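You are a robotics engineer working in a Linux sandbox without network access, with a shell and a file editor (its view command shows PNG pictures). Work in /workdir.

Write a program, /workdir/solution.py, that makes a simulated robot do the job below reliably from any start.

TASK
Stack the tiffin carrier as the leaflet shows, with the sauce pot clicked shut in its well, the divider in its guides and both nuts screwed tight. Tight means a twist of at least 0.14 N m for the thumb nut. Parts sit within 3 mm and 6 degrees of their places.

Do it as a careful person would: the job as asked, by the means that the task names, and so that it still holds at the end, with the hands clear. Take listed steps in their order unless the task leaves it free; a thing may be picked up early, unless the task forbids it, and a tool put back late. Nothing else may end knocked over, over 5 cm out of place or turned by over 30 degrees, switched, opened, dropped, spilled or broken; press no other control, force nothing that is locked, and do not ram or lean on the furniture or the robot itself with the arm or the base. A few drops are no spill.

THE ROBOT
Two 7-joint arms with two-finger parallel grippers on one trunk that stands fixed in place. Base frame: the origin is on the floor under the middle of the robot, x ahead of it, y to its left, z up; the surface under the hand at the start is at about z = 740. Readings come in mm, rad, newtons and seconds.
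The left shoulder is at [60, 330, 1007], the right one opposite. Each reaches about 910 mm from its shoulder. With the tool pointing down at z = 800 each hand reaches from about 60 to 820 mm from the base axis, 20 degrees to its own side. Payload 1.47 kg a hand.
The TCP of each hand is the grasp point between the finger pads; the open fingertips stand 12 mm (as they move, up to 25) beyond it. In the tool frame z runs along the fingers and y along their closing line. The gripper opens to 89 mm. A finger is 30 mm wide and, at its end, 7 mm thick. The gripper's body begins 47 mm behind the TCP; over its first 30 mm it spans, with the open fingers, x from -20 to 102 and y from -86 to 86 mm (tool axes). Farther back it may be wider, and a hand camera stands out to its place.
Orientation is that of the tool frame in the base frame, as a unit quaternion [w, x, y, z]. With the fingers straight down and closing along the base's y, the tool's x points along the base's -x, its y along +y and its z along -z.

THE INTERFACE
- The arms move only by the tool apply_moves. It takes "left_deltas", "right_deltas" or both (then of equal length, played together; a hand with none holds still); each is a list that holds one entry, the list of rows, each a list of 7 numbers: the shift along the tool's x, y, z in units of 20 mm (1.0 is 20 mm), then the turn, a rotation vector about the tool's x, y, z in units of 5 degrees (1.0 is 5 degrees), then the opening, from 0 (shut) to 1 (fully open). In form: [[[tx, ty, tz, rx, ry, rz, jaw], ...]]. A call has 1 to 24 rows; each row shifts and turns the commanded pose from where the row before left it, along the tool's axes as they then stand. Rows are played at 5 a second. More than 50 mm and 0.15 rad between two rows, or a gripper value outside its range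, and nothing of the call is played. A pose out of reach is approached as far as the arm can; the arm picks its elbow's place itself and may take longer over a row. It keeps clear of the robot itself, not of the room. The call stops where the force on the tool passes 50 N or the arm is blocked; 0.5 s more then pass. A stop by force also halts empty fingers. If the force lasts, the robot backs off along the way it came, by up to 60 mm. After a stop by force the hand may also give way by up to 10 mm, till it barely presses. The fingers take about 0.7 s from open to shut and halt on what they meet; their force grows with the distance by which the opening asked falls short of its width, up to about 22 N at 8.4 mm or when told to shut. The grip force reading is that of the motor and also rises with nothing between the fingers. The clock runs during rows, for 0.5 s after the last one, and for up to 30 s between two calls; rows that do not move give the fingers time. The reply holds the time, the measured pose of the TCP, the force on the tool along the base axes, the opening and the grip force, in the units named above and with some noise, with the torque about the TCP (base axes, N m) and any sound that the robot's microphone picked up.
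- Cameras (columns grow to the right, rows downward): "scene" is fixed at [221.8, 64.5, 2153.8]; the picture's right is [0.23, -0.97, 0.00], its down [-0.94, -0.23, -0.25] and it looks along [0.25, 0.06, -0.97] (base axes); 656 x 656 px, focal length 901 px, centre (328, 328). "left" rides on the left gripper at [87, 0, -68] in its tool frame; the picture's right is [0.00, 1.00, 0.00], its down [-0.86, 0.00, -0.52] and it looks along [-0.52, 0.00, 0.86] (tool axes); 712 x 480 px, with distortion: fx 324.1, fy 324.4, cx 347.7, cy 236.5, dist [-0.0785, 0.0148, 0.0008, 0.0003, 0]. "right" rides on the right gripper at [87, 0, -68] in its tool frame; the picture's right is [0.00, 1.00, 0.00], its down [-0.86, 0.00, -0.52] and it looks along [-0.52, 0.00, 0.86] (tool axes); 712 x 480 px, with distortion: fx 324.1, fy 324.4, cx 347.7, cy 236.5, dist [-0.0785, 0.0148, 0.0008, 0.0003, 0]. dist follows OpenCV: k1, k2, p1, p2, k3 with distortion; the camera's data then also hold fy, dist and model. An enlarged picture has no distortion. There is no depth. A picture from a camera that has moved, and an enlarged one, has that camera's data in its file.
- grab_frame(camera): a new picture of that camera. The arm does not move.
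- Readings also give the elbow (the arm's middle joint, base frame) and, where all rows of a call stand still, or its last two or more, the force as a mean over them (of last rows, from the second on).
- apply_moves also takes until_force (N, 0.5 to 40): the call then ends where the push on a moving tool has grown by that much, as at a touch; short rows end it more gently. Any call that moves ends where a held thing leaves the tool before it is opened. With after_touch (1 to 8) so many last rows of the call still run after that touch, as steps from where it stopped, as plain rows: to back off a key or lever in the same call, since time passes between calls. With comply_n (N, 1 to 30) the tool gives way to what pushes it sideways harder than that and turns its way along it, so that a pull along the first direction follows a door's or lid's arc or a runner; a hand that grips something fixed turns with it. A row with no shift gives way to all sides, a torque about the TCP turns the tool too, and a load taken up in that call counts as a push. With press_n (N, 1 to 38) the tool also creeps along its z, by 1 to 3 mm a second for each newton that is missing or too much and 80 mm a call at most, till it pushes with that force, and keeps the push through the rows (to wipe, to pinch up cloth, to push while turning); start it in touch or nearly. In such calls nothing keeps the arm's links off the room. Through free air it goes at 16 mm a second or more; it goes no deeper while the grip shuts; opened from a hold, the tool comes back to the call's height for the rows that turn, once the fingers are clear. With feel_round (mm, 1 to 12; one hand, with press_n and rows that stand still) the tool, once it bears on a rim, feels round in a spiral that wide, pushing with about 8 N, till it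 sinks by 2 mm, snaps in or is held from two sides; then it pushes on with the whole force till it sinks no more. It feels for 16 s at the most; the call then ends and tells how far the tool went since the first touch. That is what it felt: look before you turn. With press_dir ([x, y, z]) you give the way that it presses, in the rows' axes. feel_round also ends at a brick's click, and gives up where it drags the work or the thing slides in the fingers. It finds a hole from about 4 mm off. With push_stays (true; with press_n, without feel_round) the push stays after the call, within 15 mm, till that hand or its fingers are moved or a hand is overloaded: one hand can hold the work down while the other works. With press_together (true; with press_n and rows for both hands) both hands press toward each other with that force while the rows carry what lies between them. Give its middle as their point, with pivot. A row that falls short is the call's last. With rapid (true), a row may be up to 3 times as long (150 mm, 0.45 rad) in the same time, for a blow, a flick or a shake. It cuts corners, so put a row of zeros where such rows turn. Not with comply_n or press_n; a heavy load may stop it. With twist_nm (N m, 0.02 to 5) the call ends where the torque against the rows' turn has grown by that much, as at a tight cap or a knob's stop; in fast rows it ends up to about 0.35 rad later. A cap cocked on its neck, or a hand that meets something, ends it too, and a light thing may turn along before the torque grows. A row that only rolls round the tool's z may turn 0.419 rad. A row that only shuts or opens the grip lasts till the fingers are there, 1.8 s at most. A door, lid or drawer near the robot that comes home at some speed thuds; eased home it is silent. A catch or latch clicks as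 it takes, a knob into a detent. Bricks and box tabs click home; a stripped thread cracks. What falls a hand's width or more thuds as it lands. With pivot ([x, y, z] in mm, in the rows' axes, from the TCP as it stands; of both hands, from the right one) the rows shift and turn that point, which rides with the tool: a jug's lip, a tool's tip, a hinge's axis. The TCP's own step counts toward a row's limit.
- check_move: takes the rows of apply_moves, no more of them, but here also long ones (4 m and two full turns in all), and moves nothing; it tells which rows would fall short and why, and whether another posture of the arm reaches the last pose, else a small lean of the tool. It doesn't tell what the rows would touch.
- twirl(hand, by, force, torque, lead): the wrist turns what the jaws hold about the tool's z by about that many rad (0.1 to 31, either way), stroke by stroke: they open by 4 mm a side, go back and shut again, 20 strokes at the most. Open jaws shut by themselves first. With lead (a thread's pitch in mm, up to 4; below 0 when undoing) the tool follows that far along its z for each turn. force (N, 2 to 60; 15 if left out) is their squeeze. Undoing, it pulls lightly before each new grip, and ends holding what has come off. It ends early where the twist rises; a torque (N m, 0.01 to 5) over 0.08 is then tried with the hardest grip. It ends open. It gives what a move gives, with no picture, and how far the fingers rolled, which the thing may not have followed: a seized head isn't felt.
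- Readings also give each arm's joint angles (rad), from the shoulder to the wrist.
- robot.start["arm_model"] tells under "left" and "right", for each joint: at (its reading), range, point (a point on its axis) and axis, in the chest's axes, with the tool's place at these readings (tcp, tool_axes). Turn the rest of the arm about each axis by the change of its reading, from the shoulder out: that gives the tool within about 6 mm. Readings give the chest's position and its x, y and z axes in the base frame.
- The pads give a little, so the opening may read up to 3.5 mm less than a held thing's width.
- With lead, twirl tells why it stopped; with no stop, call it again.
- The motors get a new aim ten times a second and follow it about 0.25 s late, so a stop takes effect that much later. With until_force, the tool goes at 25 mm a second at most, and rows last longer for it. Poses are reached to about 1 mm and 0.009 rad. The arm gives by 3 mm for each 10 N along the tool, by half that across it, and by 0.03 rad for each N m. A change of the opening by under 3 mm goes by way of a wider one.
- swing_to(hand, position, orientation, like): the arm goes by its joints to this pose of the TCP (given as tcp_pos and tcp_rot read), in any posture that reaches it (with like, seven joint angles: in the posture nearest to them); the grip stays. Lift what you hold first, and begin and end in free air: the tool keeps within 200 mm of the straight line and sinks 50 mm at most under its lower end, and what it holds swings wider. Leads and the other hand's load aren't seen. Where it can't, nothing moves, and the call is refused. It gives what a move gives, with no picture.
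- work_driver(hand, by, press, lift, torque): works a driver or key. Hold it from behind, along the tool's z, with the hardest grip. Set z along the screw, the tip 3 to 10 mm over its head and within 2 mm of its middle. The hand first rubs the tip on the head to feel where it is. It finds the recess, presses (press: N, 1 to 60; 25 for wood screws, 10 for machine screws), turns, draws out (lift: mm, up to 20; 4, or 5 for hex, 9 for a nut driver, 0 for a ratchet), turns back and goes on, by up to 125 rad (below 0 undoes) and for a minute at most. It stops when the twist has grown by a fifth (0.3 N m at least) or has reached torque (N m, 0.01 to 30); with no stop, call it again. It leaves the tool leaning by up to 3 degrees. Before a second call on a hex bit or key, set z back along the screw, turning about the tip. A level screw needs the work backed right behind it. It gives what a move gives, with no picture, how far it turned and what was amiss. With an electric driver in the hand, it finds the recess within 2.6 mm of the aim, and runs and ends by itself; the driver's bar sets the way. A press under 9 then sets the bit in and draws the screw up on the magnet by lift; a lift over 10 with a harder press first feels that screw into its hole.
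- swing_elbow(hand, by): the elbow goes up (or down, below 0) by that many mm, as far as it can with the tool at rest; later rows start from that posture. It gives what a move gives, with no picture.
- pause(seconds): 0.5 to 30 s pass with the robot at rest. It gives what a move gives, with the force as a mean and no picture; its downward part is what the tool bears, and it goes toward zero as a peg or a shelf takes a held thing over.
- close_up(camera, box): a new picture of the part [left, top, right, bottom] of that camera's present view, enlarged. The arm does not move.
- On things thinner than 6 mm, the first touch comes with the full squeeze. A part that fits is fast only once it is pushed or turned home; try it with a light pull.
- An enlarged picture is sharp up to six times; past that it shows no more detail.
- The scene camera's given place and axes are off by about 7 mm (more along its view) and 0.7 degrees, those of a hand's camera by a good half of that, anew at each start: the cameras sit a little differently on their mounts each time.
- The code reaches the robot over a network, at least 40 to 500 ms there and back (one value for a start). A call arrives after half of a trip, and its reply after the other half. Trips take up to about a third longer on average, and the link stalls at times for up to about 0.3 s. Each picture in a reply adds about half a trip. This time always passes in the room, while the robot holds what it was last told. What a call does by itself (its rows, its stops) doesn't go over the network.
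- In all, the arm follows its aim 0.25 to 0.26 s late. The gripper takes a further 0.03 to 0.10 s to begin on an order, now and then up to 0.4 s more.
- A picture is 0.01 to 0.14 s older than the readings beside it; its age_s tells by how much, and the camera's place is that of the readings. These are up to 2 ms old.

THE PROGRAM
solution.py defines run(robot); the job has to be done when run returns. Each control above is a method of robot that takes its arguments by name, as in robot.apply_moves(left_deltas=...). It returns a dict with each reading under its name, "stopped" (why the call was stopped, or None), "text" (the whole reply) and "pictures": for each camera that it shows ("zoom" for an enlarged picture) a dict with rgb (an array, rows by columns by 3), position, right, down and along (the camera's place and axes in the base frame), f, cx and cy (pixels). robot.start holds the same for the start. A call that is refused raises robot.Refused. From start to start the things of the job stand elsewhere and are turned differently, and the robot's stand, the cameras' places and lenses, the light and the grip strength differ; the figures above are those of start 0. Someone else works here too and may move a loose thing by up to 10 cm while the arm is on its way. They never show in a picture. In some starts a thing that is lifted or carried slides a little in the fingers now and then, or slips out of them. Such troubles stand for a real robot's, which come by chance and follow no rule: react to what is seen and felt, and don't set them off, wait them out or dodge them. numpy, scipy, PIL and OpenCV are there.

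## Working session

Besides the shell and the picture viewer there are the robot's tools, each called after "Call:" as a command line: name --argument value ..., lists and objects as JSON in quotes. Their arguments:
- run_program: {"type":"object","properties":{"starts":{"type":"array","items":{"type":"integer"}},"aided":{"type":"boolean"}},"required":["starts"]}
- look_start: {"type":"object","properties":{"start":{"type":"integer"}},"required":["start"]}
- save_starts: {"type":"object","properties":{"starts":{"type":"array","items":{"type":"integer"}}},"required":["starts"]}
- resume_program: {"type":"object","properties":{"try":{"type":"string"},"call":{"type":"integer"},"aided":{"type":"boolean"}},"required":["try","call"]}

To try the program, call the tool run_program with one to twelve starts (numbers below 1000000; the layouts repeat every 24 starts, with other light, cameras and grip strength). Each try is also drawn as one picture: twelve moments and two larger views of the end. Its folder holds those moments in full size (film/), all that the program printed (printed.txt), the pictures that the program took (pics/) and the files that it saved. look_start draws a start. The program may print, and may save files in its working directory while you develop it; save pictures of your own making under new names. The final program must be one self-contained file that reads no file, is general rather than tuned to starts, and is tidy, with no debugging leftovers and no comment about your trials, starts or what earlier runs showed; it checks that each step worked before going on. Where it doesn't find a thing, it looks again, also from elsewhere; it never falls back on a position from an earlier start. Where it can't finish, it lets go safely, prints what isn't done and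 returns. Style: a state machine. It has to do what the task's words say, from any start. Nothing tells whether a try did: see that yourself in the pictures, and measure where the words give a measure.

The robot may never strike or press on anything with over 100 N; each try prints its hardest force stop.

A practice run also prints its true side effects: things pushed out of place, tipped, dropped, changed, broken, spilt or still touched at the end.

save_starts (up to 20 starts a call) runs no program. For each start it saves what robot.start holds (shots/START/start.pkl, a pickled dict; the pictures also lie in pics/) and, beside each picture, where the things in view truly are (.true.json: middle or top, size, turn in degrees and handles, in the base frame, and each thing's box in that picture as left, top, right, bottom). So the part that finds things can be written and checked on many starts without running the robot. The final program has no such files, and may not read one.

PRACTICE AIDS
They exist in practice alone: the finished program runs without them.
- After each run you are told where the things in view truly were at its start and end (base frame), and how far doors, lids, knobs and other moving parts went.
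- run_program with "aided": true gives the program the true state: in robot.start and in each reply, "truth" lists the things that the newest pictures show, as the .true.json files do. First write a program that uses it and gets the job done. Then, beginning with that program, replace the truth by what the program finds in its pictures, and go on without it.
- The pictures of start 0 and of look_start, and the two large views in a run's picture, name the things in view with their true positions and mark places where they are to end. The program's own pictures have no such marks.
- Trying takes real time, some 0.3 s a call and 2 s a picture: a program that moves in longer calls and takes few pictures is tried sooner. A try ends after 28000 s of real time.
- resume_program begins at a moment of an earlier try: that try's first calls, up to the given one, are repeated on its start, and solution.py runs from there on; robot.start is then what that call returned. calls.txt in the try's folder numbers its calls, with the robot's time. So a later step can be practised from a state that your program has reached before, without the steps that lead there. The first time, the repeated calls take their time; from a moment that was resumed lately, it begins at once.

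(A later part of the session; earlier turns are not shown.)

Call:
run_program --starts '[1,3,4,6,7,8,9,10,13,14,16,17]'

```text
start 1: the program ran to its end; ended at 1192 s after 652 calls; force stops 0; side effects: none; picture: runs/015_start1/film.png
truly, at the start (base frame, mm): tiffin frame middle [641.0, 175.0, 832.0], turned -97.0 degrees; green tiffin tin middle [422.0, 373.0, 762.0], turned 34.0 degrees; yellow tiffin tin middle [736.0, 388.0, 762.0], turned -107.0 degrees; pink tiffin tin middle [495.0, -118.0, 762.0], turned 130.0 degrees; divider middle [766.0, 188.0, 761.0], turned -86.0 degrees; sauce pot middle [404.0, 157.0, 752.0], turned 170.0 degrees; tiffin lid middle [751.0, 0.0, 752.0], turned -95.0 degrees; tiffin handle middle [790.0, -143.0, 761.0], turned -1.0 degrees; sauce pot stopper middle [423.0, 46.0, 747.0], turned -160.0 degrees; thumb nut middle [617.0, 11.0, 748.0], turned 87.0 degrees; thumb nut middle [531.0, 155.0, 748.0], turned -166.0 degrees; pink hood middle [560.0, -255.0, 763.0], turned -90.0 degrees; teal hood middle [645.0, -255.0, 763.0], turned -90.0 degrees; pink collar middle [560.0, -340.0, 749.0], turned -90.0 degrees; yellow hood middle [730.0, -255.0, 763.0], turned -90.0 degrees; teal collar middle [645.0, -340.0, 749.0], turned -90.0 degrees
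truly, at the end (base frame, mm): tiffin frame middle [642.0, 178.0, 832.0], turned -97.0 degrees; green tiffin tin middle [642.0, 178.0, 770.0], turned -97.0 degrees; yellow tiffin tin middle [642.0, 178.0, 811.0], turned -97.0 degrees; pink tiffin tin middle [642.0, 178.0, 852.0], turned 83.0 degrees; tiffin lid middle [641.0, 177.0, 883.0], turned -58.0 degrees; tiffin handle middle [642.0, 177.0, 916.0], turned 82.0 degrees; thumb nut middle [633.0, 110.0, 908.0], turned 117.0 degrees; thumb nut middle [650.0, 247.0, 908.0], turned 142.0 degrees; pink collar middle [560.0, -340.0, 749.0], turned -90.0 degrees
seat the green tin does not go down to its seat

start 3: the program ran to its end; ended at 1097 s after 701 calls; force stops 0; side effects: none; picture: runs/015_start3/film.png
truly, at the start (base frame, mm): tiffin frame middle [614.0, 142.0, 832.0], turned -103.0 degrees; green tiffin tin middle [599.0, 359.0, 762.0], turned -91.0 degrees; yellow tiffin tin middle [742.0, 349.0, 762.0], turned 84.0 degrees; pink tiffin tin middle [427.0, -111.0, 762.0], turned -70.0 degrees; divider middle [744.0, 185.0, 761.0], turned -76.0 degrees; sauce pot middle [481.0, 286.0, 752.0], turned -169.0 degrees; tiffin lid middle [677.0, -64.0, 752.0], turned -57.0 degrees; tiffin handle middle [846.0, -211.0, 761.0], turned 63.0 degrees; sauce pot stopper middle [427.0, 26.0, 747.0], turned 23.0 degrees; thumb nut middle [421.0, 229.0, 748.0], turned -63.0 degrees; thumb nut middle [407.0, 167.0, 748.0], turned 179.0 degrees; pink hood middle [560.0, -255.0, 763.0], turned -90.0 degrees; teal hood middle [645.0, -255.0, 763.0], turned -90.0 degrees; pink collar middle [560.0, -340.0, 749.0], turned -90.0 degrees; yellow hood middle [730.0, -255.0, 763.0], turned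 -90.0 degrees; teal collar middle [645.0, -340.0, 749.0], turned -90.0 degrees
truly, at the end (base frame, mm): tiffin frame middle [618.0, 143.0, 832.0], turned -104.0 degrees; green tiffin tin middle [617.0, 143.0, 770.0], turned -104.0 degrees; yellow tiffin tin middle [619.0, 142.0, 811.0], turned 76.0 degrees; pink tiffin tin middle [427.0, -111.0, 762.0], turned -70.0 degrees; divider middle [746.0, 178.0, 761.0], turned -75.0 degrees; tiffin lid middle [677.0, -64.0, 752.0], turned -57.0 degrees; tiffin handle middle [846.0, -211.0, 761.0], turned 63.0 degrees; thumb nut middle [421.0, 229.0, 748.0], turned -63.0 degrees; thumb nut middle [407.0, 167.0, 748.0], turned 179.0 degrees; pink baby bottle middle [560.0, -425.0, 796.0], turned -90.0 degrees; pink collar middle [560.0, -340.0, 749.0], turned -90.0 degrees
ck the divider does not sit in its seat
retake the divider does not show in the fingers
seat the divider does not show in the fingers
seat the divider does not show in the fingers
Not done: the divider
Not done: the pink tin
Not done: the lid
Not done: the handle
Not done: the nut
Not done: the nut

start 4: the program ran to its end; ended at 973 s after 659 calls; force stops 0; side effects: none; picture: runs/015_start4/film.png
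truly, at the start (base frame, mm): tiffin frame middle [637.0, 221.0, 832.0], turned -83.0 degrees; green tiffin tin middle [392.0, 430.0, 762.0], turned -4.0 degrees; yellow tiffin tin middle [716.0, 453.0, 762.0], turned 21.0 degrees; pink tiffin tin middle [527.0, -15.0, 762.0], turned -151.0 degrees; divider middle [755.0, 252.0, 761.0], turned -100.0 degrees; sauce pot middle [561.0, 382.0, 752.0], turned -90.0 degrees; tiffin lid middle [707.0, 38.0, 752.0], turned -102.0 degrees; tiffin handle middle [730.0, -64.0, 761.0], turned 1.0 degrees; sauce pot stopper middle [458.0, 292.0, 747.0], turned 138.0 degrees; thumb nut middle [484.0, 165.0, 748.0], turned -99.0 degrees; thumb nut middle [814.0, 239.0, 748.0], turned -26.0 degrees; pink hood middle [560.0, -155.0, 763.0], turned -90.0 degrees; teal hood middle [645.0, -155.0, 763.0], turned -90.0 degrees; pink collar middle [560.0, -240.0, 749.0], turned -90.0 degrees; yellow hood middle [730.0, -155.0, 763.0], turned -90.0 degrees; teal collar middle [645.0, -240.0, 749.0], turned -90.0 degrees
truly, at the end (base frame, mm): tiffin frame middle [637.0, 221.0, 832.0], turned -83.0 degrees; green tiffin tin middle [392.0, 430.0, 762.0], turned -4.0 degrees; yellow tiffin tin middle [716.0, 453.0, 762.0], turned 21.0 degrees; pink tiffin tin middle [527.0, -15.0, 762.0], turned -151.0 degrees; divider middle [755.0, 252.0, 761.0], turned -100.0 degrees; sauce pot middle [561.0, 382.0, 752.0], turned -90.0 degrees; tiffin lid middle [707.0, 38.0, 752.0], turned -102.0 degrees; tiffin handle middle [730.0, -64.0, 761.0], turned 1.0 degrees; sauce pot stopper middle [458.0, 292.0, 747.0], turned 138.0 degrees; thumb nut middle [484.0, 165.0, 748.0], turned -99.0 degrees; thumb nut middle [814.0, 239.0, 748.0],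 turned -26.0 degrees; pink baby bottle middle [560.0, -325.0, 796.0], turned -90.0 degrees; blue powder pot middle [560.0, -630.0, 761.0], turned -90.0 degrees
rt the green tin is nowhere to be seen
find_part the green tin is nowhere to be seen
Not done: the green tin
Not done: the sauce pot
Not done: the stopper
Not done: the yellow tin
Not done: the divider
Not done: the pink tin
Not done: the lid
Not done: the handle
Not done: the nut
Not done: the nut

start 6: the program ran to its end; ended at 1282 s after 904 calls; force stops 0; side effects: none; picture: runs/015_start6/film.png
truly, at the start (base frame, mm): tiffin frame middle [593.0, 154.0, 832.0], turned -92.0 degrees; green tiffin tin middle [525.0, 380.0, 762.0], turned -150.0 degrees; yellow tiffin tin middle [726.0, 354.0, 762.0], turned -80.0 degrees; pink tiffin tin middle [572.0, -64.0, 762.0], turned 87.0 degrees; divider middle [718.0, 83.0, 761.0], turned -127.0 degrees; sauce pot middle [409.0, 97.0, 752.0], turned -142.0 degrees; tiffin lid middle [727.0, -63.0, 752.0], turned -143.0 degrees; tiffin handle middle [841.0, -185.0, 761.0], turned 7.0 degrees; sauce pot stopper middle [474.0, 251.0, 747.0], turned 172.0 degrees; thumb nut middle [410.0, 152.0, 748.0], turned 97.0 degrees; thumb nut middle [460.0, 154.0, 748.0], turned 164.0 degrees; pink hood middle [560.0, -255.0, 763.0], turned -90.0 degrees; teal hood middle [645.0, -255.0, 763.0], turned -90.0 degrees; pink collar middle [560.0, -340.0, 749.0], turned -90.0 degrees; teal collar middle [645.0, -340.0, 749.0], turned -90.0 degrees; yellow hood middle [730.0, -255.0, 763.0], turned -90.0 degrees
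truly, at the end (base frame, mm): tiffin frame middle [596.0, 154.0, 832.0], turned -95.0 degrees; green tiffin tin middle [596.0, 154.0, 770.0], turned -95.0 degrees; yellow tiffin tin middle [597.0, 153.0, 811.0], turned -95.0 degrees; pink tiffin tin middle [596.0, 155.0, 852.0], turned -95.0 degrees; tiffin lid middle [597.0, 156.0, 883.0], turned -134.0 degrees; tiffin handle middle [595.0, 155.0, 916.0], turned 85.0 degrees; thumb nut middle [590.0, 85.0, 908.0], turned 77.0 degrees; thumb nut middle [460.0, 154.0, 748.0], turned 164.0 degrees; pink collar middle [560.0, -340.0, 749.0], turned -90.0 degrees
558.  173. 1025.]
find_carrier the left arm has no clear way to [ 558.  173. 1025.]
find_carrier the left arm has no clear way to [ 558.  173. 1025.]
find_carrier the left arm has no clear way to [ 558.  173. 1025.]
find_carrier the left arm has no clear way to [ 558.  173. 1025.]
Not done: the nut

start 7: the program ran to its end; ended at 1257 s after 768 calls; force stops 0; side effects: none; picture: runs/015_start7/film.png
truly, at the start (base frame, mm): tiffin frame middle [622.0, 235.0, 832.0], turned 89.0 degrees; green tiffin tin middle [507.0, 461.0, 762.0], turned 177.0 degrees; yellow tiffin tin middle [763.0, 450.0, 762.0], turned 73.0 degrees; pink tiffin tin middle [445.0, -53.0, 762.0], turned -8.0 degrees; divider middle [726.0, 251.0, 761.0], turned -98.0 degrees; sauce pot middle [489.0, 248.0, 752.0], turned 78.0 degrees; tiffin lid middle [646.0, 5.0, 752.0], turned 62.0 degrees; tiffin handle middle [802.0, -147.0, 761.0], turned 5.0 degrees; sauce pot stopper middle [750.0, 128.0, 747.0], turned 46.0 degrees; thumb nut middle [392.0, 229.0, 748.0], turned -106.0 degrees; thumb nut middle [426.0, 141.0, 748.0], turned -170.0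 degrees; pink hood middle [560.0, -205.0, 763.0], turned -90.0 degrees; teal hood middle [645.0, -205.0, 763.0], turned -90.0 degrees; divider holder middle [726.0, 251.0, 748.0], turned -98.0 degrees; yellow hood middle [730.0, -205.0, 763.0], turned -90.0 degrees; pink collar middle [560.0, -290.0, 749.0], turned -90.0 degrees
truly, at the end (base frame, mm): tiffin frame middle [622.0, 237.0, 832.0], turned 87.0 degrees; green tiffin tin middle [621.0, 237.0, 770.0], turned -93.0 degrees; yellow tiffin tin middle [622.0, 238.0, 811.0], turned 88.0 degrees; pink tiffin tin middle [622.0, 238.0, 852.0], turned 88.0 degrees; tiffin lid middle [622.0, 238.0, 883.0], turned 90.0 degrees; tiffin handle middle [622.0, 236.0, 916.0], turned 87.0 degrees; thumb nut middle [619.0, 168.0, 908.0], turned -120.0 degrees; thumb nut middle [625.0, 306.0, 908.0], turned -173.0 degrees; pink baby bottle middle [560.0, -375.0, 796.0], turned -90.0 degrees
calibrate the green tin is nowhere to be seen
seat the green tin does not go down to its seat
pick the fingers closed to 0.1 mm on the stopper
enter the pink tin does not find its way in

start 8: the program ran to its end; ended at 973 s after 593 calls; force stops 0; side effects: none; picture: runs/015_start8/film.png
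truly, at the start (base frame, mm): tiffin frame middle [634.0, 153.0, 832.0], turned -93.0 degrees; green tiffin tin middle [583.0, 382.0, 762.0], turned -82.0 degrees; yellow tiffin tin middle [755.0, 386.0, 762.0], turned -5.0 degrees; pink tiffin tin middle [520.0, -119.0, 762.0], turned 95.0 degrees; divider middle [755.0, 126.0, 761.0], turned -75.0 degrees; sauce pot middle [497.0, 188.0, 752.0], turned -116.0 degrees; tiffin lid middle [702.0, -34.0, 752.0], turned 81.0 degrees; tiffin handle middle [869.0, -212.0, 761.0], turned -8.0 degrees; sauce pot stopper middle [492.0, 95.0, 747.0], turned 28.0 degrees; thumb nut middle [411.0, 176.0, 748.0], turned -103.0 degrees; thumb nut middle [451.0, 36.0, 748.0], turned -10.0 degrees; pink hood middle [560.0, -255.0, 763.0], turned -90.0 degrees; divider holder middle [755.0, 126.0, 748.0], turned -75.0 degrees; teal hood middle [645.0, -255.0, 763.0], turned -90.0 degrees
truly, at the end (base frame, mm): tiffin frame middle [650.0, 148.0, 832.0], turned -91.0 degrees; green tiffin tin middle [650.0, 148.0, 770.0], turned -91.0 degrees; yellow tiffin tin middle [651.0, 147.0, 811.0], turned -91.0 degrees; pink tiffin tin middle [520.0, -119.0, 762.0], turned 95.0 degrees; divider middle [752.0, 130.0, 761.0], turned -76.0 degrees; tiffin lid middle [702.0, -34.0, 752.0], turned 81.0 degrees; tiffin handle middle [869.0, -212.0, 761.0], turned -8.0 degrees; thumb nut middle [411.0, 176.0, 748.0], turned -103.0 degrees; thumb nut middle [451.0, 36.0, 748.0], turned -10.0 degrees; pink baby bottle middle [560.0, -425.0, 796.0], turned -90.0 degrees; pink collar middle [560.0, -340.0, 749.0], turned -90.0 degrees
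divider does not find its way in
enter the divider does not find its way in
enter the divider does not find its way in
give_up something stands where the divider is to be set down
Not done: the divider
Not done: the pink tin
Not done: the lid
Not done: the handle
Not done: the nut
Not done: the nut

start 9: the program ran to its end; ended at 556 s after 460 calls; force stops 0; side effects: none; picture: runs/015_start9/film.png
truly, at the start (base frame, mm): tiffin frame middle [576.0, 162.0, 832.0], turned 78.0 degrees; green tiffin tin middle [588.0, 355.0, 762.0], turned -95.0 degrees; yellow tiffin tin middle [759.0, 419.0, 762.0], turned -1.0 degrees; pink tiffin tin middle [519.0, -59.0, 762.0], turned 30.0 degrees; divider middle [762.0, 206.0, 761.0], turned -100.0 degrees; sauce pot middle [470.0, 389.0, 752.0], turned -57.0 degrees; tiffin lid middle [746.0, -54.0, 752.0], turned -94.0 degrees; tiffin handle middle [859.0, -190.0, 761.0], turned -19.0 degrees; sauce pot stopper middle [626.0, -188.0, 747.0], turned -66.0 degrees; thumb nut middle [454.0, 185.0, 748.0], turned 74.0 degrees; thumb nut middle [698.0, 271.0, 748.0], turned -40.0 degrees; pink baby bottle middle [560.0, -425.0, 796.0], turned -90.0 degrees; teal baby bottle middle [645.0, -425.0, 796.0], turned -90.0 degrees; bottle caddy middle [640.0, -575.0, 756.0], turned -90.0 degrees; blue powder pot middle [560.0, -730.0, 761.0], turned -90.0 degrees; divider holder middle [762.0, 206.0, 748.0], turned -100.0 degrees
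truly, at the end (base frame, mm): tiffin frame middle [576.0, 162.0, 832.0], turned 78.0 degrees; green tiffin tin middle [588.0, 355.0, 762.0], turned -95.0 degrees; yellow tiffin tin middle [759.0, 419.0, 762.0], turned -1.0 degrees; pink tiffin tin middle [519.0, -59.0, 762.0], turned 30.0 degrees; divider middle [762.0, 206.0, 761.0], turned -100.0 degrees; sauce pot middle [470.0, 389.0, 752.0], turned -57.0 degrees; tiffin lid middle [746.0, -54.0, 752.0], turned -94.0 degrees; tiffin handle middle [859.0, -190.0, 761.0], turned -19.0 degrees; sauce pot stopper middle [626.0, -188.0, 747.0], turned -66.0 degrees; thumb nut middle [454.0, 185.0, 748.0], turned 74.0 degrees; thumb nut middle [698.0, 271.0, 748.0], turned -40.0 degrees; pink baby bottle middle [560.0, -425.0, 796.0], turned -90.0 degrees; pink collar middle [560.0, -340.0, 749.0], turned -90.0 degrees
ok at [ 876. -366.  740.]
find_part the left hand cannot look at [ 878. -366.  740.]
Not done: the green tin
Not done: the sauce pot
Not done: the stopper
Not done: the yellow tin
Not done: the divider
Not done: the pink tin
Not done: the lid
Not done: the handle
Not done: the nut
Not done: the nut

start 10: the program ran to its end; ended at 554 s after 405 calls; force stops 0; side effects: none; picture: runs/015_start10/film.png
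truly, at the start (base frame, mm): tiffin frame middle [641.0, 170.0, 832.0], turned -85.0 degrees; green tiffin tin middle [583.0, 354.0, 762.0], turned -93.0 degrees; yellow tiffin tin middle [728.0, 381.0, 762.0], turned -82.0 degrees; pink tiffin tin middle [489.0, -77.0, 762.0], turned 121.0 degrees; divider middle [774.0, 171.0, 761.0], turned -90.0 degrees; sauce pot middle [380.0, 267.0, 752.0], turned -79.0 degrees; tiffin lid middle [680.0, -17.0, 752.0], turned -73.0 degrees; tiffin handle middle [848.0, -121.0, 761.0], turned 0.0 degrees; sauce pot stopper middle [508.0, 73.0, 747.0], turned 126.0 degrees; thumb nut middle [517.0, 165.0, 748.0], turned -122.0 degrees; thumb nut middle [389.0, 117.0, 748.0], turned 85.0 degrees; pink hood middle [560.0, -255.0, 763.0], turned -90.0 degrees; divider holder middle [774.0, 171.0, 748.0], turned -90.0 degrees
truly, at the end (base frame, mm): tiffin frame middle [641.0, 170.0, 832.0], turned -85.0 degrees; green tiffin tin middle [583.0, 354.0, 762.0], turned -93.0 degrees; yellow tiffin tin middle [728.0, 381.0, 762.0], turned -82.0 degrees; pink tiffin tin middle [489.0, -77.0, 762.0], turned 121.0 degrees; divider middle [774.0, 171.0, 761.0], turned -90.0 degrees; sauce pot middle [380.0, 267.0, 752.0], turned -79.0 degrees; tiffin lid middle [680.0, -17.0, 752.0], turned -73.0 degrees; tiffin handle middle [848.0, -121.0, 761.0], turned 0.0 degrees; sauce pot stopper middle [508.0, 73.0, 747.0], turned 126.0 degrees; thumb nut middle [517.0, 165.0, 748.0], turned -122.0 degrees; thumb nut middle [389.0, 117.0, 748.0], turned 85.0 degrees; pink baby bottle middle [560.0, -425.0, 796.0], turned -90.0 degrees; pink collar middle [560.0, -340.0, 749.0], turned -90.0 degrees
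ok at [ 868. -366.  740.]
calibrate the left hand cannot look at [ 868. -366.  740.]
Not done: the green tin
Not done: the sauce pot
Not done: the stopper
Not done: the yellow tin
Not done: the divider
Not done: the pink tin
Not done: the lid
Not done: the handle
Not done: the nut
Not done: the nut

start 13: the program ran to its end; ended at 860 s after 512 calls; force stops 0; side effects: none; picture: runs/015_start13/film.png
truly, at the start (base frame, mm): tiffin frame middle [572.0, 206.0, 832.0], turned 179.0 degrees; green tiffin tin middle [580.0, 434.0, 762.0], turned -93.0 degrees; yellow tiffin tin middle [758.0, 424.0, 762.0], turned 168.0 degrees; pink tiffin tin middle [386.0, 33.0, 762.0], turned 68.0 degrees; divider middle [743.0, 193.0, 761.0], turned -95.0 degrees; sauce pot middle [499.0, 311.0, 752.0], turned -53.0 degrees; tiffin lid middle [642.0, 47.0, 752.0], turned -80.0 degrees; tiffin handle middle [744.0, -93.0, 761.0], turned -4.0 degrees; sauce pot stopper middle [401.0, 264.0, 747.0], turned -51.0 degrees; thumb nut middle [792.0, 107.0, 748.0], turned 11.0 degrees; thumb nut middle [371.0, 343.0, 748.0], turned -2.0 degrees; pink baby bottle middle [560.0, -325.0, 796.0], turned -90.0 degrees; blue powder pot middle [560.0, -630.0, 761.0], turned -90.0 degrees; bottle caddy middle [640.0, -475.0, 756.0], turned -90.0 degrees; teal baby bottle middle [645.0, -325.0, 796.0], turned -90.0 degrees; pink collar middle [560.0, -240.0, 749.0], turned -90.0 degrees
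truly, at the end (base frame, mm): tiffin frame middle [572.0, 206.0, 832.0], turned 179.0 degrees; green tiffin tin middle [580.0, 434.0, 762.0], turned -93.0 degrees; yellow tiffin tin middle [758.0, 424.0, 762.0], turned 168.0 degrees; pink tiffin tin middle [386.0, 33.0, 762.0], turned 68.0 degrees; divider middle [743.0, 193.0, 761.0], turned -95.0 degrees; sauce pot middle [499.0, 311.0, 752.0], turned -53.0 degrees; tiffin lid middle [642.0, 47.0, 752.0], turned -80.0 degrees; tiffin handle middle [744.0, -93.0, 761.0], turned -4.0 degrees; sauce pot stopper middle [401.0, 264.0, 747.0], turned -51.0 degrees; thumb nut middle [792.0, 107.0, 748.0], turned 11.0 degrees; thumb nut middle [371.0, 343.0, 748.0], turned -2.0 degrees; pink baby bottle middle [560.0, -325.0, 796.0], turned -90.0 degrees; blue powder pot middle [560.0, -630.0, 761.0], turned -90.0 degrees
he green tin is nowhere to be seen
calibrate the left camera could not be calibrated
Not done: the green tin
Not done: the sauce pot
Not done: the stopper
Not done: the yellow tin
Not done: the divider
Not done: the pink tin
Not done: the lid
Not done: the handle
Not done: the nut
Not done: the nut

start 14: the program ran to its end; ended at 623 s after 491 calls; force stops 0; side effects: none; picture: runs/015_start14/film.png
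truly, at the start (base frame, mm): tiffin frame middle [609.0, 136.0, 832.0], turned -93.0 degrees; green tiffin tin middle [457.0, 351.0, 762.0], turned 9.0 degrees; yellow tiffin tin middle [756.0, 362.0, 762.0], turned -98.0 degrees; pink tiffin tin middle [528.0, -60.0, 762.0], turned 158.0 degrees; divider middle [754.0, 86.0, 761.0], turned -64.0 degrees; sauce pot middle [638.0, 277.0, 752.0], turned 50.0 degrees; tiffin lid middle [712.0, -45.0, 752.0], turned -179.0 degrees; tiffin handle middle [801.0, -186.0, 761.0], turned -3.0 degrees; sauce pot stopper middle [502.0, -182.0, 747.0], turned -10.0 degrees; thumb nut middle [443.0, 65.0, 748.0], turned 36.0 degrees; thumb nut middle [494.0, 131.0, 748.0], turned -78.0 degrees; pink hood middle [560.0, -255.0, 763.0], turned -90.0 degrees; teal hood middle [645.0, -255.0, 763.0], turned -90.0 degrees; pink collar middle [560.0, -340.0, 749.0], turned -90.0 degrees; pink baby bottle middle [560.0, -425.0, 796.0], turned -90.0 degrees; teal collar middle [645.0, -340.0, 749.0], turned -90.0 degrees
truly, at the end (base frame, mm): tiffin frame middle [609.0, 136.0, 832.0], turned -93.0 degrees; green tiffin tin middle [457.0, 351.0, 762.0], turned 9.0 degrees; yellow tiffin tin middle [756.0, 362.0, 762.0], turned -98.0 degrees; pink tiffin tin middle [528.0, -60.0, 762.0], turned 158.0 degrees; divider middle [754.0, 86.0, 761.0], turned -64.0 degrees; sauce pot middle [638.0, 277.0, 752.0], turned 50.0 degrees; tiffin lid middle [712.0, -45.0, 752.0], turned -179.0 degrees; tiffin handle middle [801.0, -186.0, 761.0], turned -3.0 degrees; sauce pot stopper middle [502.0, -182.0, 747.0], turned -10.0 degrees; thumb nut middle [443.0, 65.0, 748.0], turned 36.0 degrees; thumb nut middle [494.0, 131.0, 748.0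], turned -78.0 degrees; pink baby bottle middle [560.0, -425.0, 796.0], turned -90.0 degrees; pink collar middle [560.0, -340.0, 749.0], turned -90.0 degrees
ok at [ 876. -366.  740.]
find_part the left hand cannot look at [ 876. -366.  740.]
Not done: the green tin
Not done: the sauce pot
Not done: the stopper
Not done: the yellow tin
Not done: the divider
Not done: the pink tin
Not done: the lid
Not done: the handle
Not done: the nut
Not done: the nut

start 16: the program ran to its end; ended at 673 s after 575 calls; force stops 0; side effects: none; picture: runs/015_start16/film.png
truly, at the start (base frame, mm): tiffin frame middle [644.0, 143.0, 832.0], turned -98.0 degrees; green tiffin tin middle [552.0, 363.0, 762.0], turned 79.0 degrees; yellow tiffin tin middle [741.0, 335.0, 762.0], turned -8.0 degrees; pink tiffin tin middle [451.0, -65.0, 762.0], turned -34.0 degrees; divider middle [772.0, 64.0, 761.0], turned -85.0 degrees; sauce pot middle [434.0, 313.0, 752.0], turned -40.0 degrees; tiffin lid middle [682.0, -71.0, 752.0], turned -8.0 degrees; tiffin handle middle [763.0, -164.0, 761.0], turned 2.0 degrees; sauce pot stopper middle [460.0, 94.0, 747.0], turned -53.0 degrees; thumb nut middle [528.0, 120.0, 748.0], turned 67.0 degrees; thumb nut middle [512.0, 212.0, 748.0], turned 112.0 degrees; pink hood middle [560.0, -255.0, 763.0], turned -90.0 degrees; teal hood middle [645.0, -255.0, 763.0], turned -90.0 degrees; pink collar middle [560.0, -340.0, 749.0], turned -90.0 degrees; yellow hood middle [730.0, -255.0, 763.0], turned -90.0 degrees; teal collar middle [645.0, -340.0, 749.0], turned -90.0 degrees
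truly, at the end (base frame, mm): tiffin frame middle [644.0, 143.0, 832.0], turned -98.0 degrees; green tiffin tin middle [552.0, 363.0, 762.0], turned 79.0 degrees; yellow tiffin tin middle [741.0, 335.0, 762.0], turned -8.0 degrees; pink tiffin tin middle [451.0, -65.0, 762.0], turned -34.0 degrees; divider middle [772.0, 64.0, 761.0], turned -85.0 degrees; sauce pot middle [434.0, 313.0, 752.0], turned -40.0 degrees; tiffin lid middle [682.0, -71.0, 752.0], turned -8.0 degrees; tiffin handle middle [763.0, -164.0, 761.0], turned 2.0 degrees; sauce pot stopper middle [460.0, 94.0, 747.0], turned -53.0 degrees; thumb nut middle [528.0, 120.0, 748.0], turned 67.0 degrees; thumb nut middle [512.0, 212.0, 748.0], turned 112.0 degrees; pink baby bottle middle [560.0, -425.0, 796.0], turned -90.0 degrees; pink collar middle [560.0, -340.0, 749.0], turned -90.0 degrees
te the green tin is nowhere to be seen
calibrate the green tin is nowhere to be seen
Not done: the green tin
Not done: the sauce pot
Not done: the stopper
Not done: the yellow tin
Not done: the divider
Not done: the pink tin
Not done: the lid
Not done: the handle
Not done: the nut
Not done: the nut

start 17: the program ran to its end; ended at 1172 s after 656 calls; force stops 0; side effects: none; picture: runs/015_start17/film.png
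truly, at the start (base frame, mm): tiffin frame middle [620.0, 125.0, 832.0], turned -62.0 degrees; green tiffin tin middle [599.0, 363.0, 762.0], turned -66.0 degrees; yellow tiffin tin middle [778.0, 356.0, 762.0], turned -104.0 degrees; pink tiffin tin middle [543.0, -124.0, 762.0], turned -162.0 degrees; divider middle [773.0, 126.0, 761.0], turned -108.0 degrees; sauce pot middle [477.0, 11.0, 752.0], turned 72.0 degrees; tiffin lid middle [727.0, -51.0, 752.0], turned -176.0 degrees; tiffin handle middle [742.0, -173.0, 761.0], turned 15.0 degrees; sauce pot stopper middle [772.0, 208.0, 747.0], turned -2.0 degrees; thumb nut middle [438.0, 159.0, 748.0], turned 40.0 degrees; thumb nut middle [497.0, 219.0, 748.0], turned 172.0 degrees; pink hood middle [560.0, -255.0, 763.0], turned -90.0 degrees; teal hood middle [645.0, -255.0, 763.0], turned -90.0 degrees
truly, at the end (base frame, mm): tiffin frame middle [621.0, 127.0, 832.0], turned -61.0 degrees; green tiffin tin middle [621.0, 128.0, 770.0], turned 119.0 degrees; yellow tiffin tin middle [621.0, 128.0, 811.0], turned 119.0 degrees; pink tiffin tin middle [621.0, 128.0, 852.0], turned 119.0 degrees; tiffin lid middle [620.0, 129.0, 883.0], turned -163.0 degrees; tiffin handle middle [621.0, 127.0, 916.0], turned -62.0 degrees; thumb nut middle [588.0, 188.0, 908.0], turned 23.0 degrees; thumb nut middle [654.0, 67.0, 908.0], turned 144.0 degrees; pink baby bottle middle [560.0, -425.0, 796.0], turned -90.0 degrees; pink collar middle [560.0, -340.0, 749.0], turned -90.0 degrees
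```

```bash
cd /workdir; ls; ls runs | tail -20; wc -l src/*.py; cat build.py
```

```text
build.py
dev
pics
runs
shots
solution.py
src
src_v1
src_v2
start0
summ.py
012_start0
012_start11
012_start12
012_start15
012_start2
012_start5
013_start12
014_start12
015_start1
015_start10
015_start13
015_start14
015_start16
015_start17
015_start3
015_start4
015_start6
015_start7
015_start8
015_start9
  111 src/a_base.py
  259 src/b_parts.py
  397 src/c_vision.py
  120 src/d_room.py
  397 src/e_arm.py
  154 src/f_plan.py
  464 src/g_job.py
 1902 total
"""build.py final | build.py [resume=PATH] [stop=EXPR] [exp=FILE] [pics=0] [save=0]"""
import sys,glob
src=''.join(open(f).read() for f in sorted(glob.glob('/workdir/src/*.py')))
o=dict(a.split('=',1) for a in sys.argv[1:] if '=' in a)
if 'final' not in sys.argv:
    src+='\n'+open('/workdir/dev/ov.py').read()+f"\nRESUME={o.get('resume')!r}\nPICTURES={o.get('pics',1)}\nSAVE={o.get('save',1)}\nSTOP={'lambda job: '+o['stop'] if 'stop' in o else None}\nEXPERIMENT=None\n"
    src+=open('/workdir/dev/harness.py').read()
    if 'exp' in o: src+='\n'+open(o['exp']).read()
compile(src,'solution.py','exec'); open('/workdir/solution.py','w').write(src)
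```

```bash
cd /workdir; cat src/a_base.py src/b_parts.py
```

```text
"""Stack the tiffin carrier in the leaflet's order and screw its two nuts tight.

Lengths are in mm and angles in rad. A pose is a 4 x 4 matrix. A part's own frame has its origin
in the middle of its underside, z up, and x along its ears or its length.
"""
import itertools
from dataclasses import dataclass, field
from enum import Enum, auto

import cv2
import numpy as np
from scipy import ndimage
from scipy.spatial.transform import Rotation

TABLE_Z = 740.0
WORK_X = (240.0, 1000.0)
WORK_Y = (-380.0, 620.0)
X_AXIS, Y_AXIS, Z_AXIS = np.eye(3)
DEG = np.pi / 180


class Trouble(Exception):
    """A step did not go as it should; the message says what was seen or felt.

    `remedy` is the state to go on with, where the usual recovery would not help.
    """

    def __init__(self, message, remedy=None):
        super().__init__(message)
        self.remedy = remedy


# ------------------------------------------------------------------------------------ geometry

def unit(v):
    return v / np.maximum(np.linalg.norm(v, axis=-1, keepdims=True), 1e-12)


def wrap(angle, period=2 * np.pi):
    return (angle + period / 2) % period - period / 2


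def turn(rotvec):
    return cv2.Rodrigues(np.asarray(rotvec, float))[0]


def rotvec_of(rotation):
    return Rotation.from_matrix(rotation[:3, :3]).as_rotvec()


def pose(position=(0, 0, 0), rotation=None):
    matrix = np.eye(4)
    matrix[:3, 3] = position
    if rotation is not None:
        matrix[:3, :3] = rotation
    return matrix


def level_pose(position, yaw=0.0):
    return pose(position, turn(Z_AXIS * yaw))


def inverse(matrix):
    return pose(-matrix[:3, :3].T @ matrix[:3, 3], matrix[:3, :3].T)


def moved(matrix, points):
    return np.asarray(points) @ matrix[:3, :3].T + matrix[:3, 3]


def shifted(matrix, shift):
    return pose(matrix[:3, 3] + shift, matrix[:3, :3])


def raised(matrix, height):
    return shifted(matrix, Z_AXIS * height)


def yaw_of(matrix):
    return np.arctan2(matrix[1, 0], matrix[0, 0])


def tilt_of(matrix):
    return np.arccos(np.clip(matrix[2, 2], -1, 1))


def between(start, end, share):
    rotation = start[:3, :3] @ turn(share * rotvec_of(inverse(start) @ end))
    return pose(start[:3, 3] + share * (end[:3, 3] - start[:3, 3]), rotation)


def alike(one, other, distance, angle):
    step = inverse(one) @ other
    return np.linalg.norm(step[:3, 3]) < distance and np.linalg.norm(rotvec_of(step)) < angle


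def ring(radius, z, count=24, first=0.0, last=2 * np.pi):
    angles = first + (np.arange(count) + 0.5) / count * (last - first)
    return np.stack([radius * np.cos(angles), radius * np.sin(angles), np.full(count, float(z))], 1)


def tool_down(heading, lean=0.0, towards=0.0):
    """Fingers down, camera side at `heading`, the tips leaning out by `lean` at azimuth `towards`."""
    axis = np.array([np.sin(towards), -np.cos(towards), 0.0])
    return turn(axis * lean) @ turn(Z_AXIS * heading) @ np.diag([1.0, -1.0, -1.0])


def tip_reach(opening):
    """How far the fingertips stand beyond the TCP; they swing on 55 mm links."""
    return np.sqrt(55.0 ** 2 - (opening / 2 - 8.6) ** 2) - 29.7


# --------------------------------------------------------------------------------------- parts

POST_X, POST_RADIUS, POST_TOP = 69.0, 3.0, 184.0
PLATE_TOP = 8.0
TIN_HEIGHT, TIN_INSIDE, TIN_OUTSIDE, EAR_TOP = 45.0, 54.0, 56.3, 40.0
TIN_PITCH, TIN_FLOOR = 41.0, 4.0
HOLE_RADIUS = 4.25
BAR_TOP = 3.5
THREAD_PITCH, THREAD_RUN, NUT_TORQUE = 1.0, 6.7, 0.22


@dataclass
class Edge:
    """Points on a visible edge, its direction, the way off the part, and the part's colour there."""
    points: np.ndarray
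    along: np.ndarray
    outward: np.ndarray
    colour: str


def arc(radius, z, colour, count=40, span=(0.0, 2 * np.pi), x=0.0, hollow=False):
    points = ring(radius, z, count, *span)
    outward = unit(points * [1, 1, 0])
    return Edge(points + X_AXIS * x, np.cross(Z_AXIS, outward), -outward if hollow else outward, colour)


def segment(start, end, outward, colour, count=8):
    start, end = np.array(start, float), np.array(end, float)
    points = start + (np.arange(count)[:, None] + 0.5) / count * (end - start)
    return Edge(points, np.tile(unit(end - start), (count, 1)),
                np.tile(np.array(outward, float), (count, 1)), colour)


def facing(eye, radius, x=0.0):
    """The span of angles of an upright cylinder's side that the eye sees."""
    middle = np.arctan2(eye[1], eye[0] - x)
    half = np.arccos(min(1.0, radius / max(np.hypot(eye[0] - x, eye[1]), 1e-6)))
    return middle - half, middle + half


def flanks(eye, radius, bottom, top, colour, count, x=0.0):
    sides = [np.array([np.cos(a), np.sin(a), 0.0]) for a in facing(eye, radius, x)]
    return [segment(side * radius + [x, 0, bottom], side * radius + [x, 0, top], side, colour, count)
            for side in sides]


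def cylinder(eye, radius, bottom, top, colour):
    first, last = facing(eye, radius)
    edges = [arc(radius, top, colour, 36, (last, first + 2 * np.pi))]
    if last - first > 0.3:
        edges.append(arc(radius, bottom, colour, 24, (first, last)))
    if np.hypot(eye[0], eye[1]) > 0.4 * eye[2] + radius:
        edges += flanks(eye, radius, bottom, top, colour, 4)
    return edges


def lug(side, start, end, half_width, z, holed=True):
    """A flat steel end that reaches along x, with the post's hole in it."""
    edges = [segment([side * end, 1 - half_width, z], [side * end, half_width - 1, z],
                     X_AXIS * side, 'steel')]
    edges += [segment([side * start, y * half_width, z], [side * (end - 1), y * half_width, z],
                      Y_AXIS * y, 'steel') for y in (-1, 1)]
    if holed:
        edges.append(arc(HOLE_RADIUS, z, 'steel', 18, x=side * POST_X, hollow=True))
    return edges


def post_edges(eye, lowest, places=(-POST_X, POST_X)):
    edges = []
    for x in places:
        edges += flanks(eye, POST_RADIUS, lowest, POST_TOP - 3, 'any', 16, x)
        edges.append(arc(2, POST_TOP, 'any', 16, x=x))
    return edges


def frame_edges(eye):
    edges = [arc(60, 6.7, 'steel', 30, (a + 0.3, a + np.pi - 0.3)) for a in (0, np.pi)]
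    for side in (-1, 1):
        edges += lug(side, 62, 81, 13, 6, holed=False)
    return edges + post_edges(eye, 30)


def tin_edges(eye):
    edges = [arc(TIN_INSIDE, TIN_HEIGHT, 'cream', 80)]
    for side in (-1, 1):
        edges += lug(side, 61, 80, 11, EAR_TOP)
    return edges


def pot_edges(eye):
    return cylinder(eye, 18, 0, 25, 'orange') + [arc(16.5, 25, 'any', 36), arc(18, 25, 'any', 16, facing(eye, 24))]


def stopper_edges(eye):
    return cylinder(eye, 18, 6.3, 14.1, 'blue') + [arc(17.5, 14.6, 'any', 14, facing(eye, 24))]


def nut_edges(eye):
    return cylinder(eye, 12.5, 7, 17, 'gold') + [arc(3.35, 17, 'any', 14),
                                                 arc(12.5, 17, 'any', 14, facing(eye, 18))]


def lid_edges(eye):
    return cylinder(eye, 16.8, 11, 23.7, 'navy') + [arc(56, 6, 'cream', 70)]


def brow(eye, centre, radius, along, half, outward, colour):
    """The outline of a rounded edge that runs `half` mm either way from `centre`."""
    normal = unit(np.cross(along, eye - centre))
    normal *= np.sign(normal @ outward)
    middle = centre + radius * normal
    return segment(middle - half * along, middle + half * along, normal, colour, 12)


def handle_edges(eye):
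    edges = []
    for side in (-1, 1):
        hidden_to = side * (eye[0] + (side * 35.5 - eye[0]) * (eye[2] - BAR_TOP) / (eye[2] - 41))
        if hidden_to < 78:
            edges += lug(side, max(42, hidden_to), 81, 12, BAR_TOP, holed=hidden_to < 63)
        z = 39 if side * eye[1] < 9 else 31
        edges.append(brow(eye, np.array([0, side * 5, z]), 4, X_AXIS, 26, Y_AXIS * side, 'wood'))
        if side * eye[0] > 40:
            edges += [segment([side * x, -7, 39], [side * x, 7, 39], -X_AXIS * side, colour, 12)
                      for x, colour in ((32.5, 'steel'), (35.5, 'any'))]
        elif side * eye[0] < -20:
            edges.append(brow(eye, np.array([side * 28.5, 0, 39]), 4, Y_AXIS, 4.5, X_AXIS * side, 'wood'))
    return edges


def divider_edges(eye):
    """The outline of a plate; its lower edge, which stands in a slot, is left out."""
    edges = []
    for side in (-1, 1):
        if side * eye[1] < 1.5:
            edges.append(segment([-47, side * 1.5, 34], [47, side * 1.5, 34], Y_AXIS * side, 'red', 24))
        else:
            edges += [segment([end * 37, side * 1.5, 0], [end * 47, side * 1.5, 0], -Z_AXIS, 'red', 4)
                      for end in (-1, 1)]
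        if side * eye[0] < 49:
            edges.append(segment([side * 49, -1, 33.5], [side * 49, 1, 33.5], X_AXIS * side, 'red', 4))
        else:
            edges.append(segment([side * 49, -1, 0.5], [side * 49, 1, 0.5], X_AXIS * side, 'red', 4))
        for face in (-1, 1):
            end_seen, face_seen = side * eye[0] > 49, face * eye[1] > 1.5
            if end_seen != face_seen:
                edges.append(segment([side * 49, face * 1.5, 3], [side * 49, face * 1.5, 31],
                                     Y_AXIS * face if end_seen else X_AXIS * side, 'red'))
    return edges


@dataclass(frozen=True)
class Grip:
    """How to take a part: its width there, the fingertips' height, and spots as (x, y, heading)."""
    width: float
    tips: float
    spots: tuple
    margin: float = 9.0

    def tools(self, lean=0.0):
        """The tool's poses in the part's frame, the tips leaning out to the camera's side."""
        for x, y, heading in self.spots:
            rotation = tool_down(heading, lean, heading)
            ahead = min(9, 25 * np.sin(lean)) * np.cos(lean)
            tips = [x + ahead * np.cos(heading), y + ahead * np.sin(heading), self.tips + 15 * np.sin(lean)]
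            yield pose(tips - rotation[:, 2] * tip_reach(self.width), rotation)


def by_rim(*angles):
    spots = [(54.3 * np.cos(a), 54.3 * np.sin(a), a + side) for a in np.radians([*angles, *np.add(angles, 180)])
             for side in (-np.pi / 2, np.pi / 2)]
    return Grip(4.8, 24.0, tuple(spots))


def all_round(width, tips):
    return Grip(width, tips, tuple((0, 0, heading) for heading in np.arange(24) * 15 * DEG))


def across(width, tips, heading=0.0):
    return Grip(width, tips, ((0, 0, heading), (0, 0, heading + np.pi)))


@dataclass(frozen=True)
class Kind:
    """What is known of a part: its look, its bulk as upright cylinders (x, radius, top), its grips."""
    name: str
    colour: str
    edges: object
    bulk: tuple
    grips: tuple = ()
    round: bool = False

    @property
    def radius(self):
        return max(abs(x) + radius for x, radius, _ in self.bulk)

    @property
    def height(self):
        return max(top for _, _, top in self.bulk)

    @property
    def outline(self):
        return np.vstack([ring(radius, z, 12) + X_AXIS * x for x, radius, top in self.bulk for z in (0, top)])


TIN_BULK = ((0, 57, 45), (-POST_X, 15, 40), (POST_X, 15, 40))
FRAME = Kind('frame', 'steel', frame_edges, ((0, 60, 8), (-POST_X, 16, 6), (POST_X, 16, 6),
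                                             (-POST_X, 3, POST_TOP), (POST_X, 3, POST_TOP)))
GREEN_TIN = Kind('green tin', 'green', tin_edges, TIN_BULK, (by_rim(90),))
YELLOW_TIN = Kind('yellow tin', 'gold', tin_edges, TIN_BULK, (by_rim(60, 120),))
PINK_TIN = Kind('pink tin', 'pink', tin_edges, TIN_BULK, (by_rim(90),))
POT = Kind('sauce pot', 'orange', pot_edges, ((0, 18, 25),), (all_round(36, 10),), True)
STOPPER = Kind('stopper', 'blue', stopper_edges, ((0, 18, 15),), (all_round(36, 7.3),), True)
DIVIDER = Kind('divider', 'red', divider_edges, tuple((x, 6, 34) for x in range(-44, 45, 11)), (across(3, 17),))
LID = Kind('lid', 'navy', lid_edges, ((0, 56, 6), (0, 17, 24)), (all_round(33.6, 9),), True)
HANDLE = Kind('handle', 'wood', handle_edges,
              tuple((x, 14, 43 if abs(x) < 30 else 4) for x in range(-69, 70, 23)),
              (across(18, 24), across(71, 18, np.pi / 2)))
NUT = Kind('nut', 'gold', nut_edges, ((0, 12.5, 17),), (all_round(25, 7),), True)
TINS = (GREEN_TIN, YELLOW_TIN, PINK_TIN)


@dataclass(frozen=True)
class Step:
    """One step of the leaflet: a part and its seat, in the frame's axes.

    The part is led to its seat by `guide`, which it first meets `entry` mm higher up. A tin's foot
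    then has to find the tin that it `nests` in. `push` is the force that seats the part.
    """
    kind: Kind
    guide: Kind
    z: float
    entry: float
    nests: Kind = None
    x: float = 0.0
    yaw: float = 0.0
    push: float = 3.0


def tin_step(level):
    z = PLATE_TOP + level * TIN_PITCH
    return Step(TINS[level], FRAME, z, POST_TOP - z - EAR_TOP + 2.5, TINS[level - 1] if level else None)


LID_Z = PLATE_TOP + 3 * TIN_PITCH
HANDLE_Z = LID_Z + 24
NUT_Z = HANDLE_Z + 4.2
STEPS = (
    tin_step(0),
    Step(POT, GREEN_TIN, PLATE_TOP + TIN_FLOOR, 7),
    Step(STOPPER, POT, PLATE_TOP + TIN_FLOOR + 25 - 6.3, 6.3, push=14.0),
    tin_step(1),
    Step(DIVIDER, YELLOW_TIN, PLATE_TOP + TIN_PITCH + TIN_FLOOR, 36, yaw=np.pi / 2),
    tin_step(2),
    Step(LID, PINK_TIN, LID_Z, 4),
    Step(HANDLE, FRAME, HANDLE_Z, POST_TOP - HANDLE_Z),
    *(Step(NUT, FRAME, NUT_Z, POST_TOP - NUT_Z, x=x) for x in (-POST_X, POST_X)),
)
```

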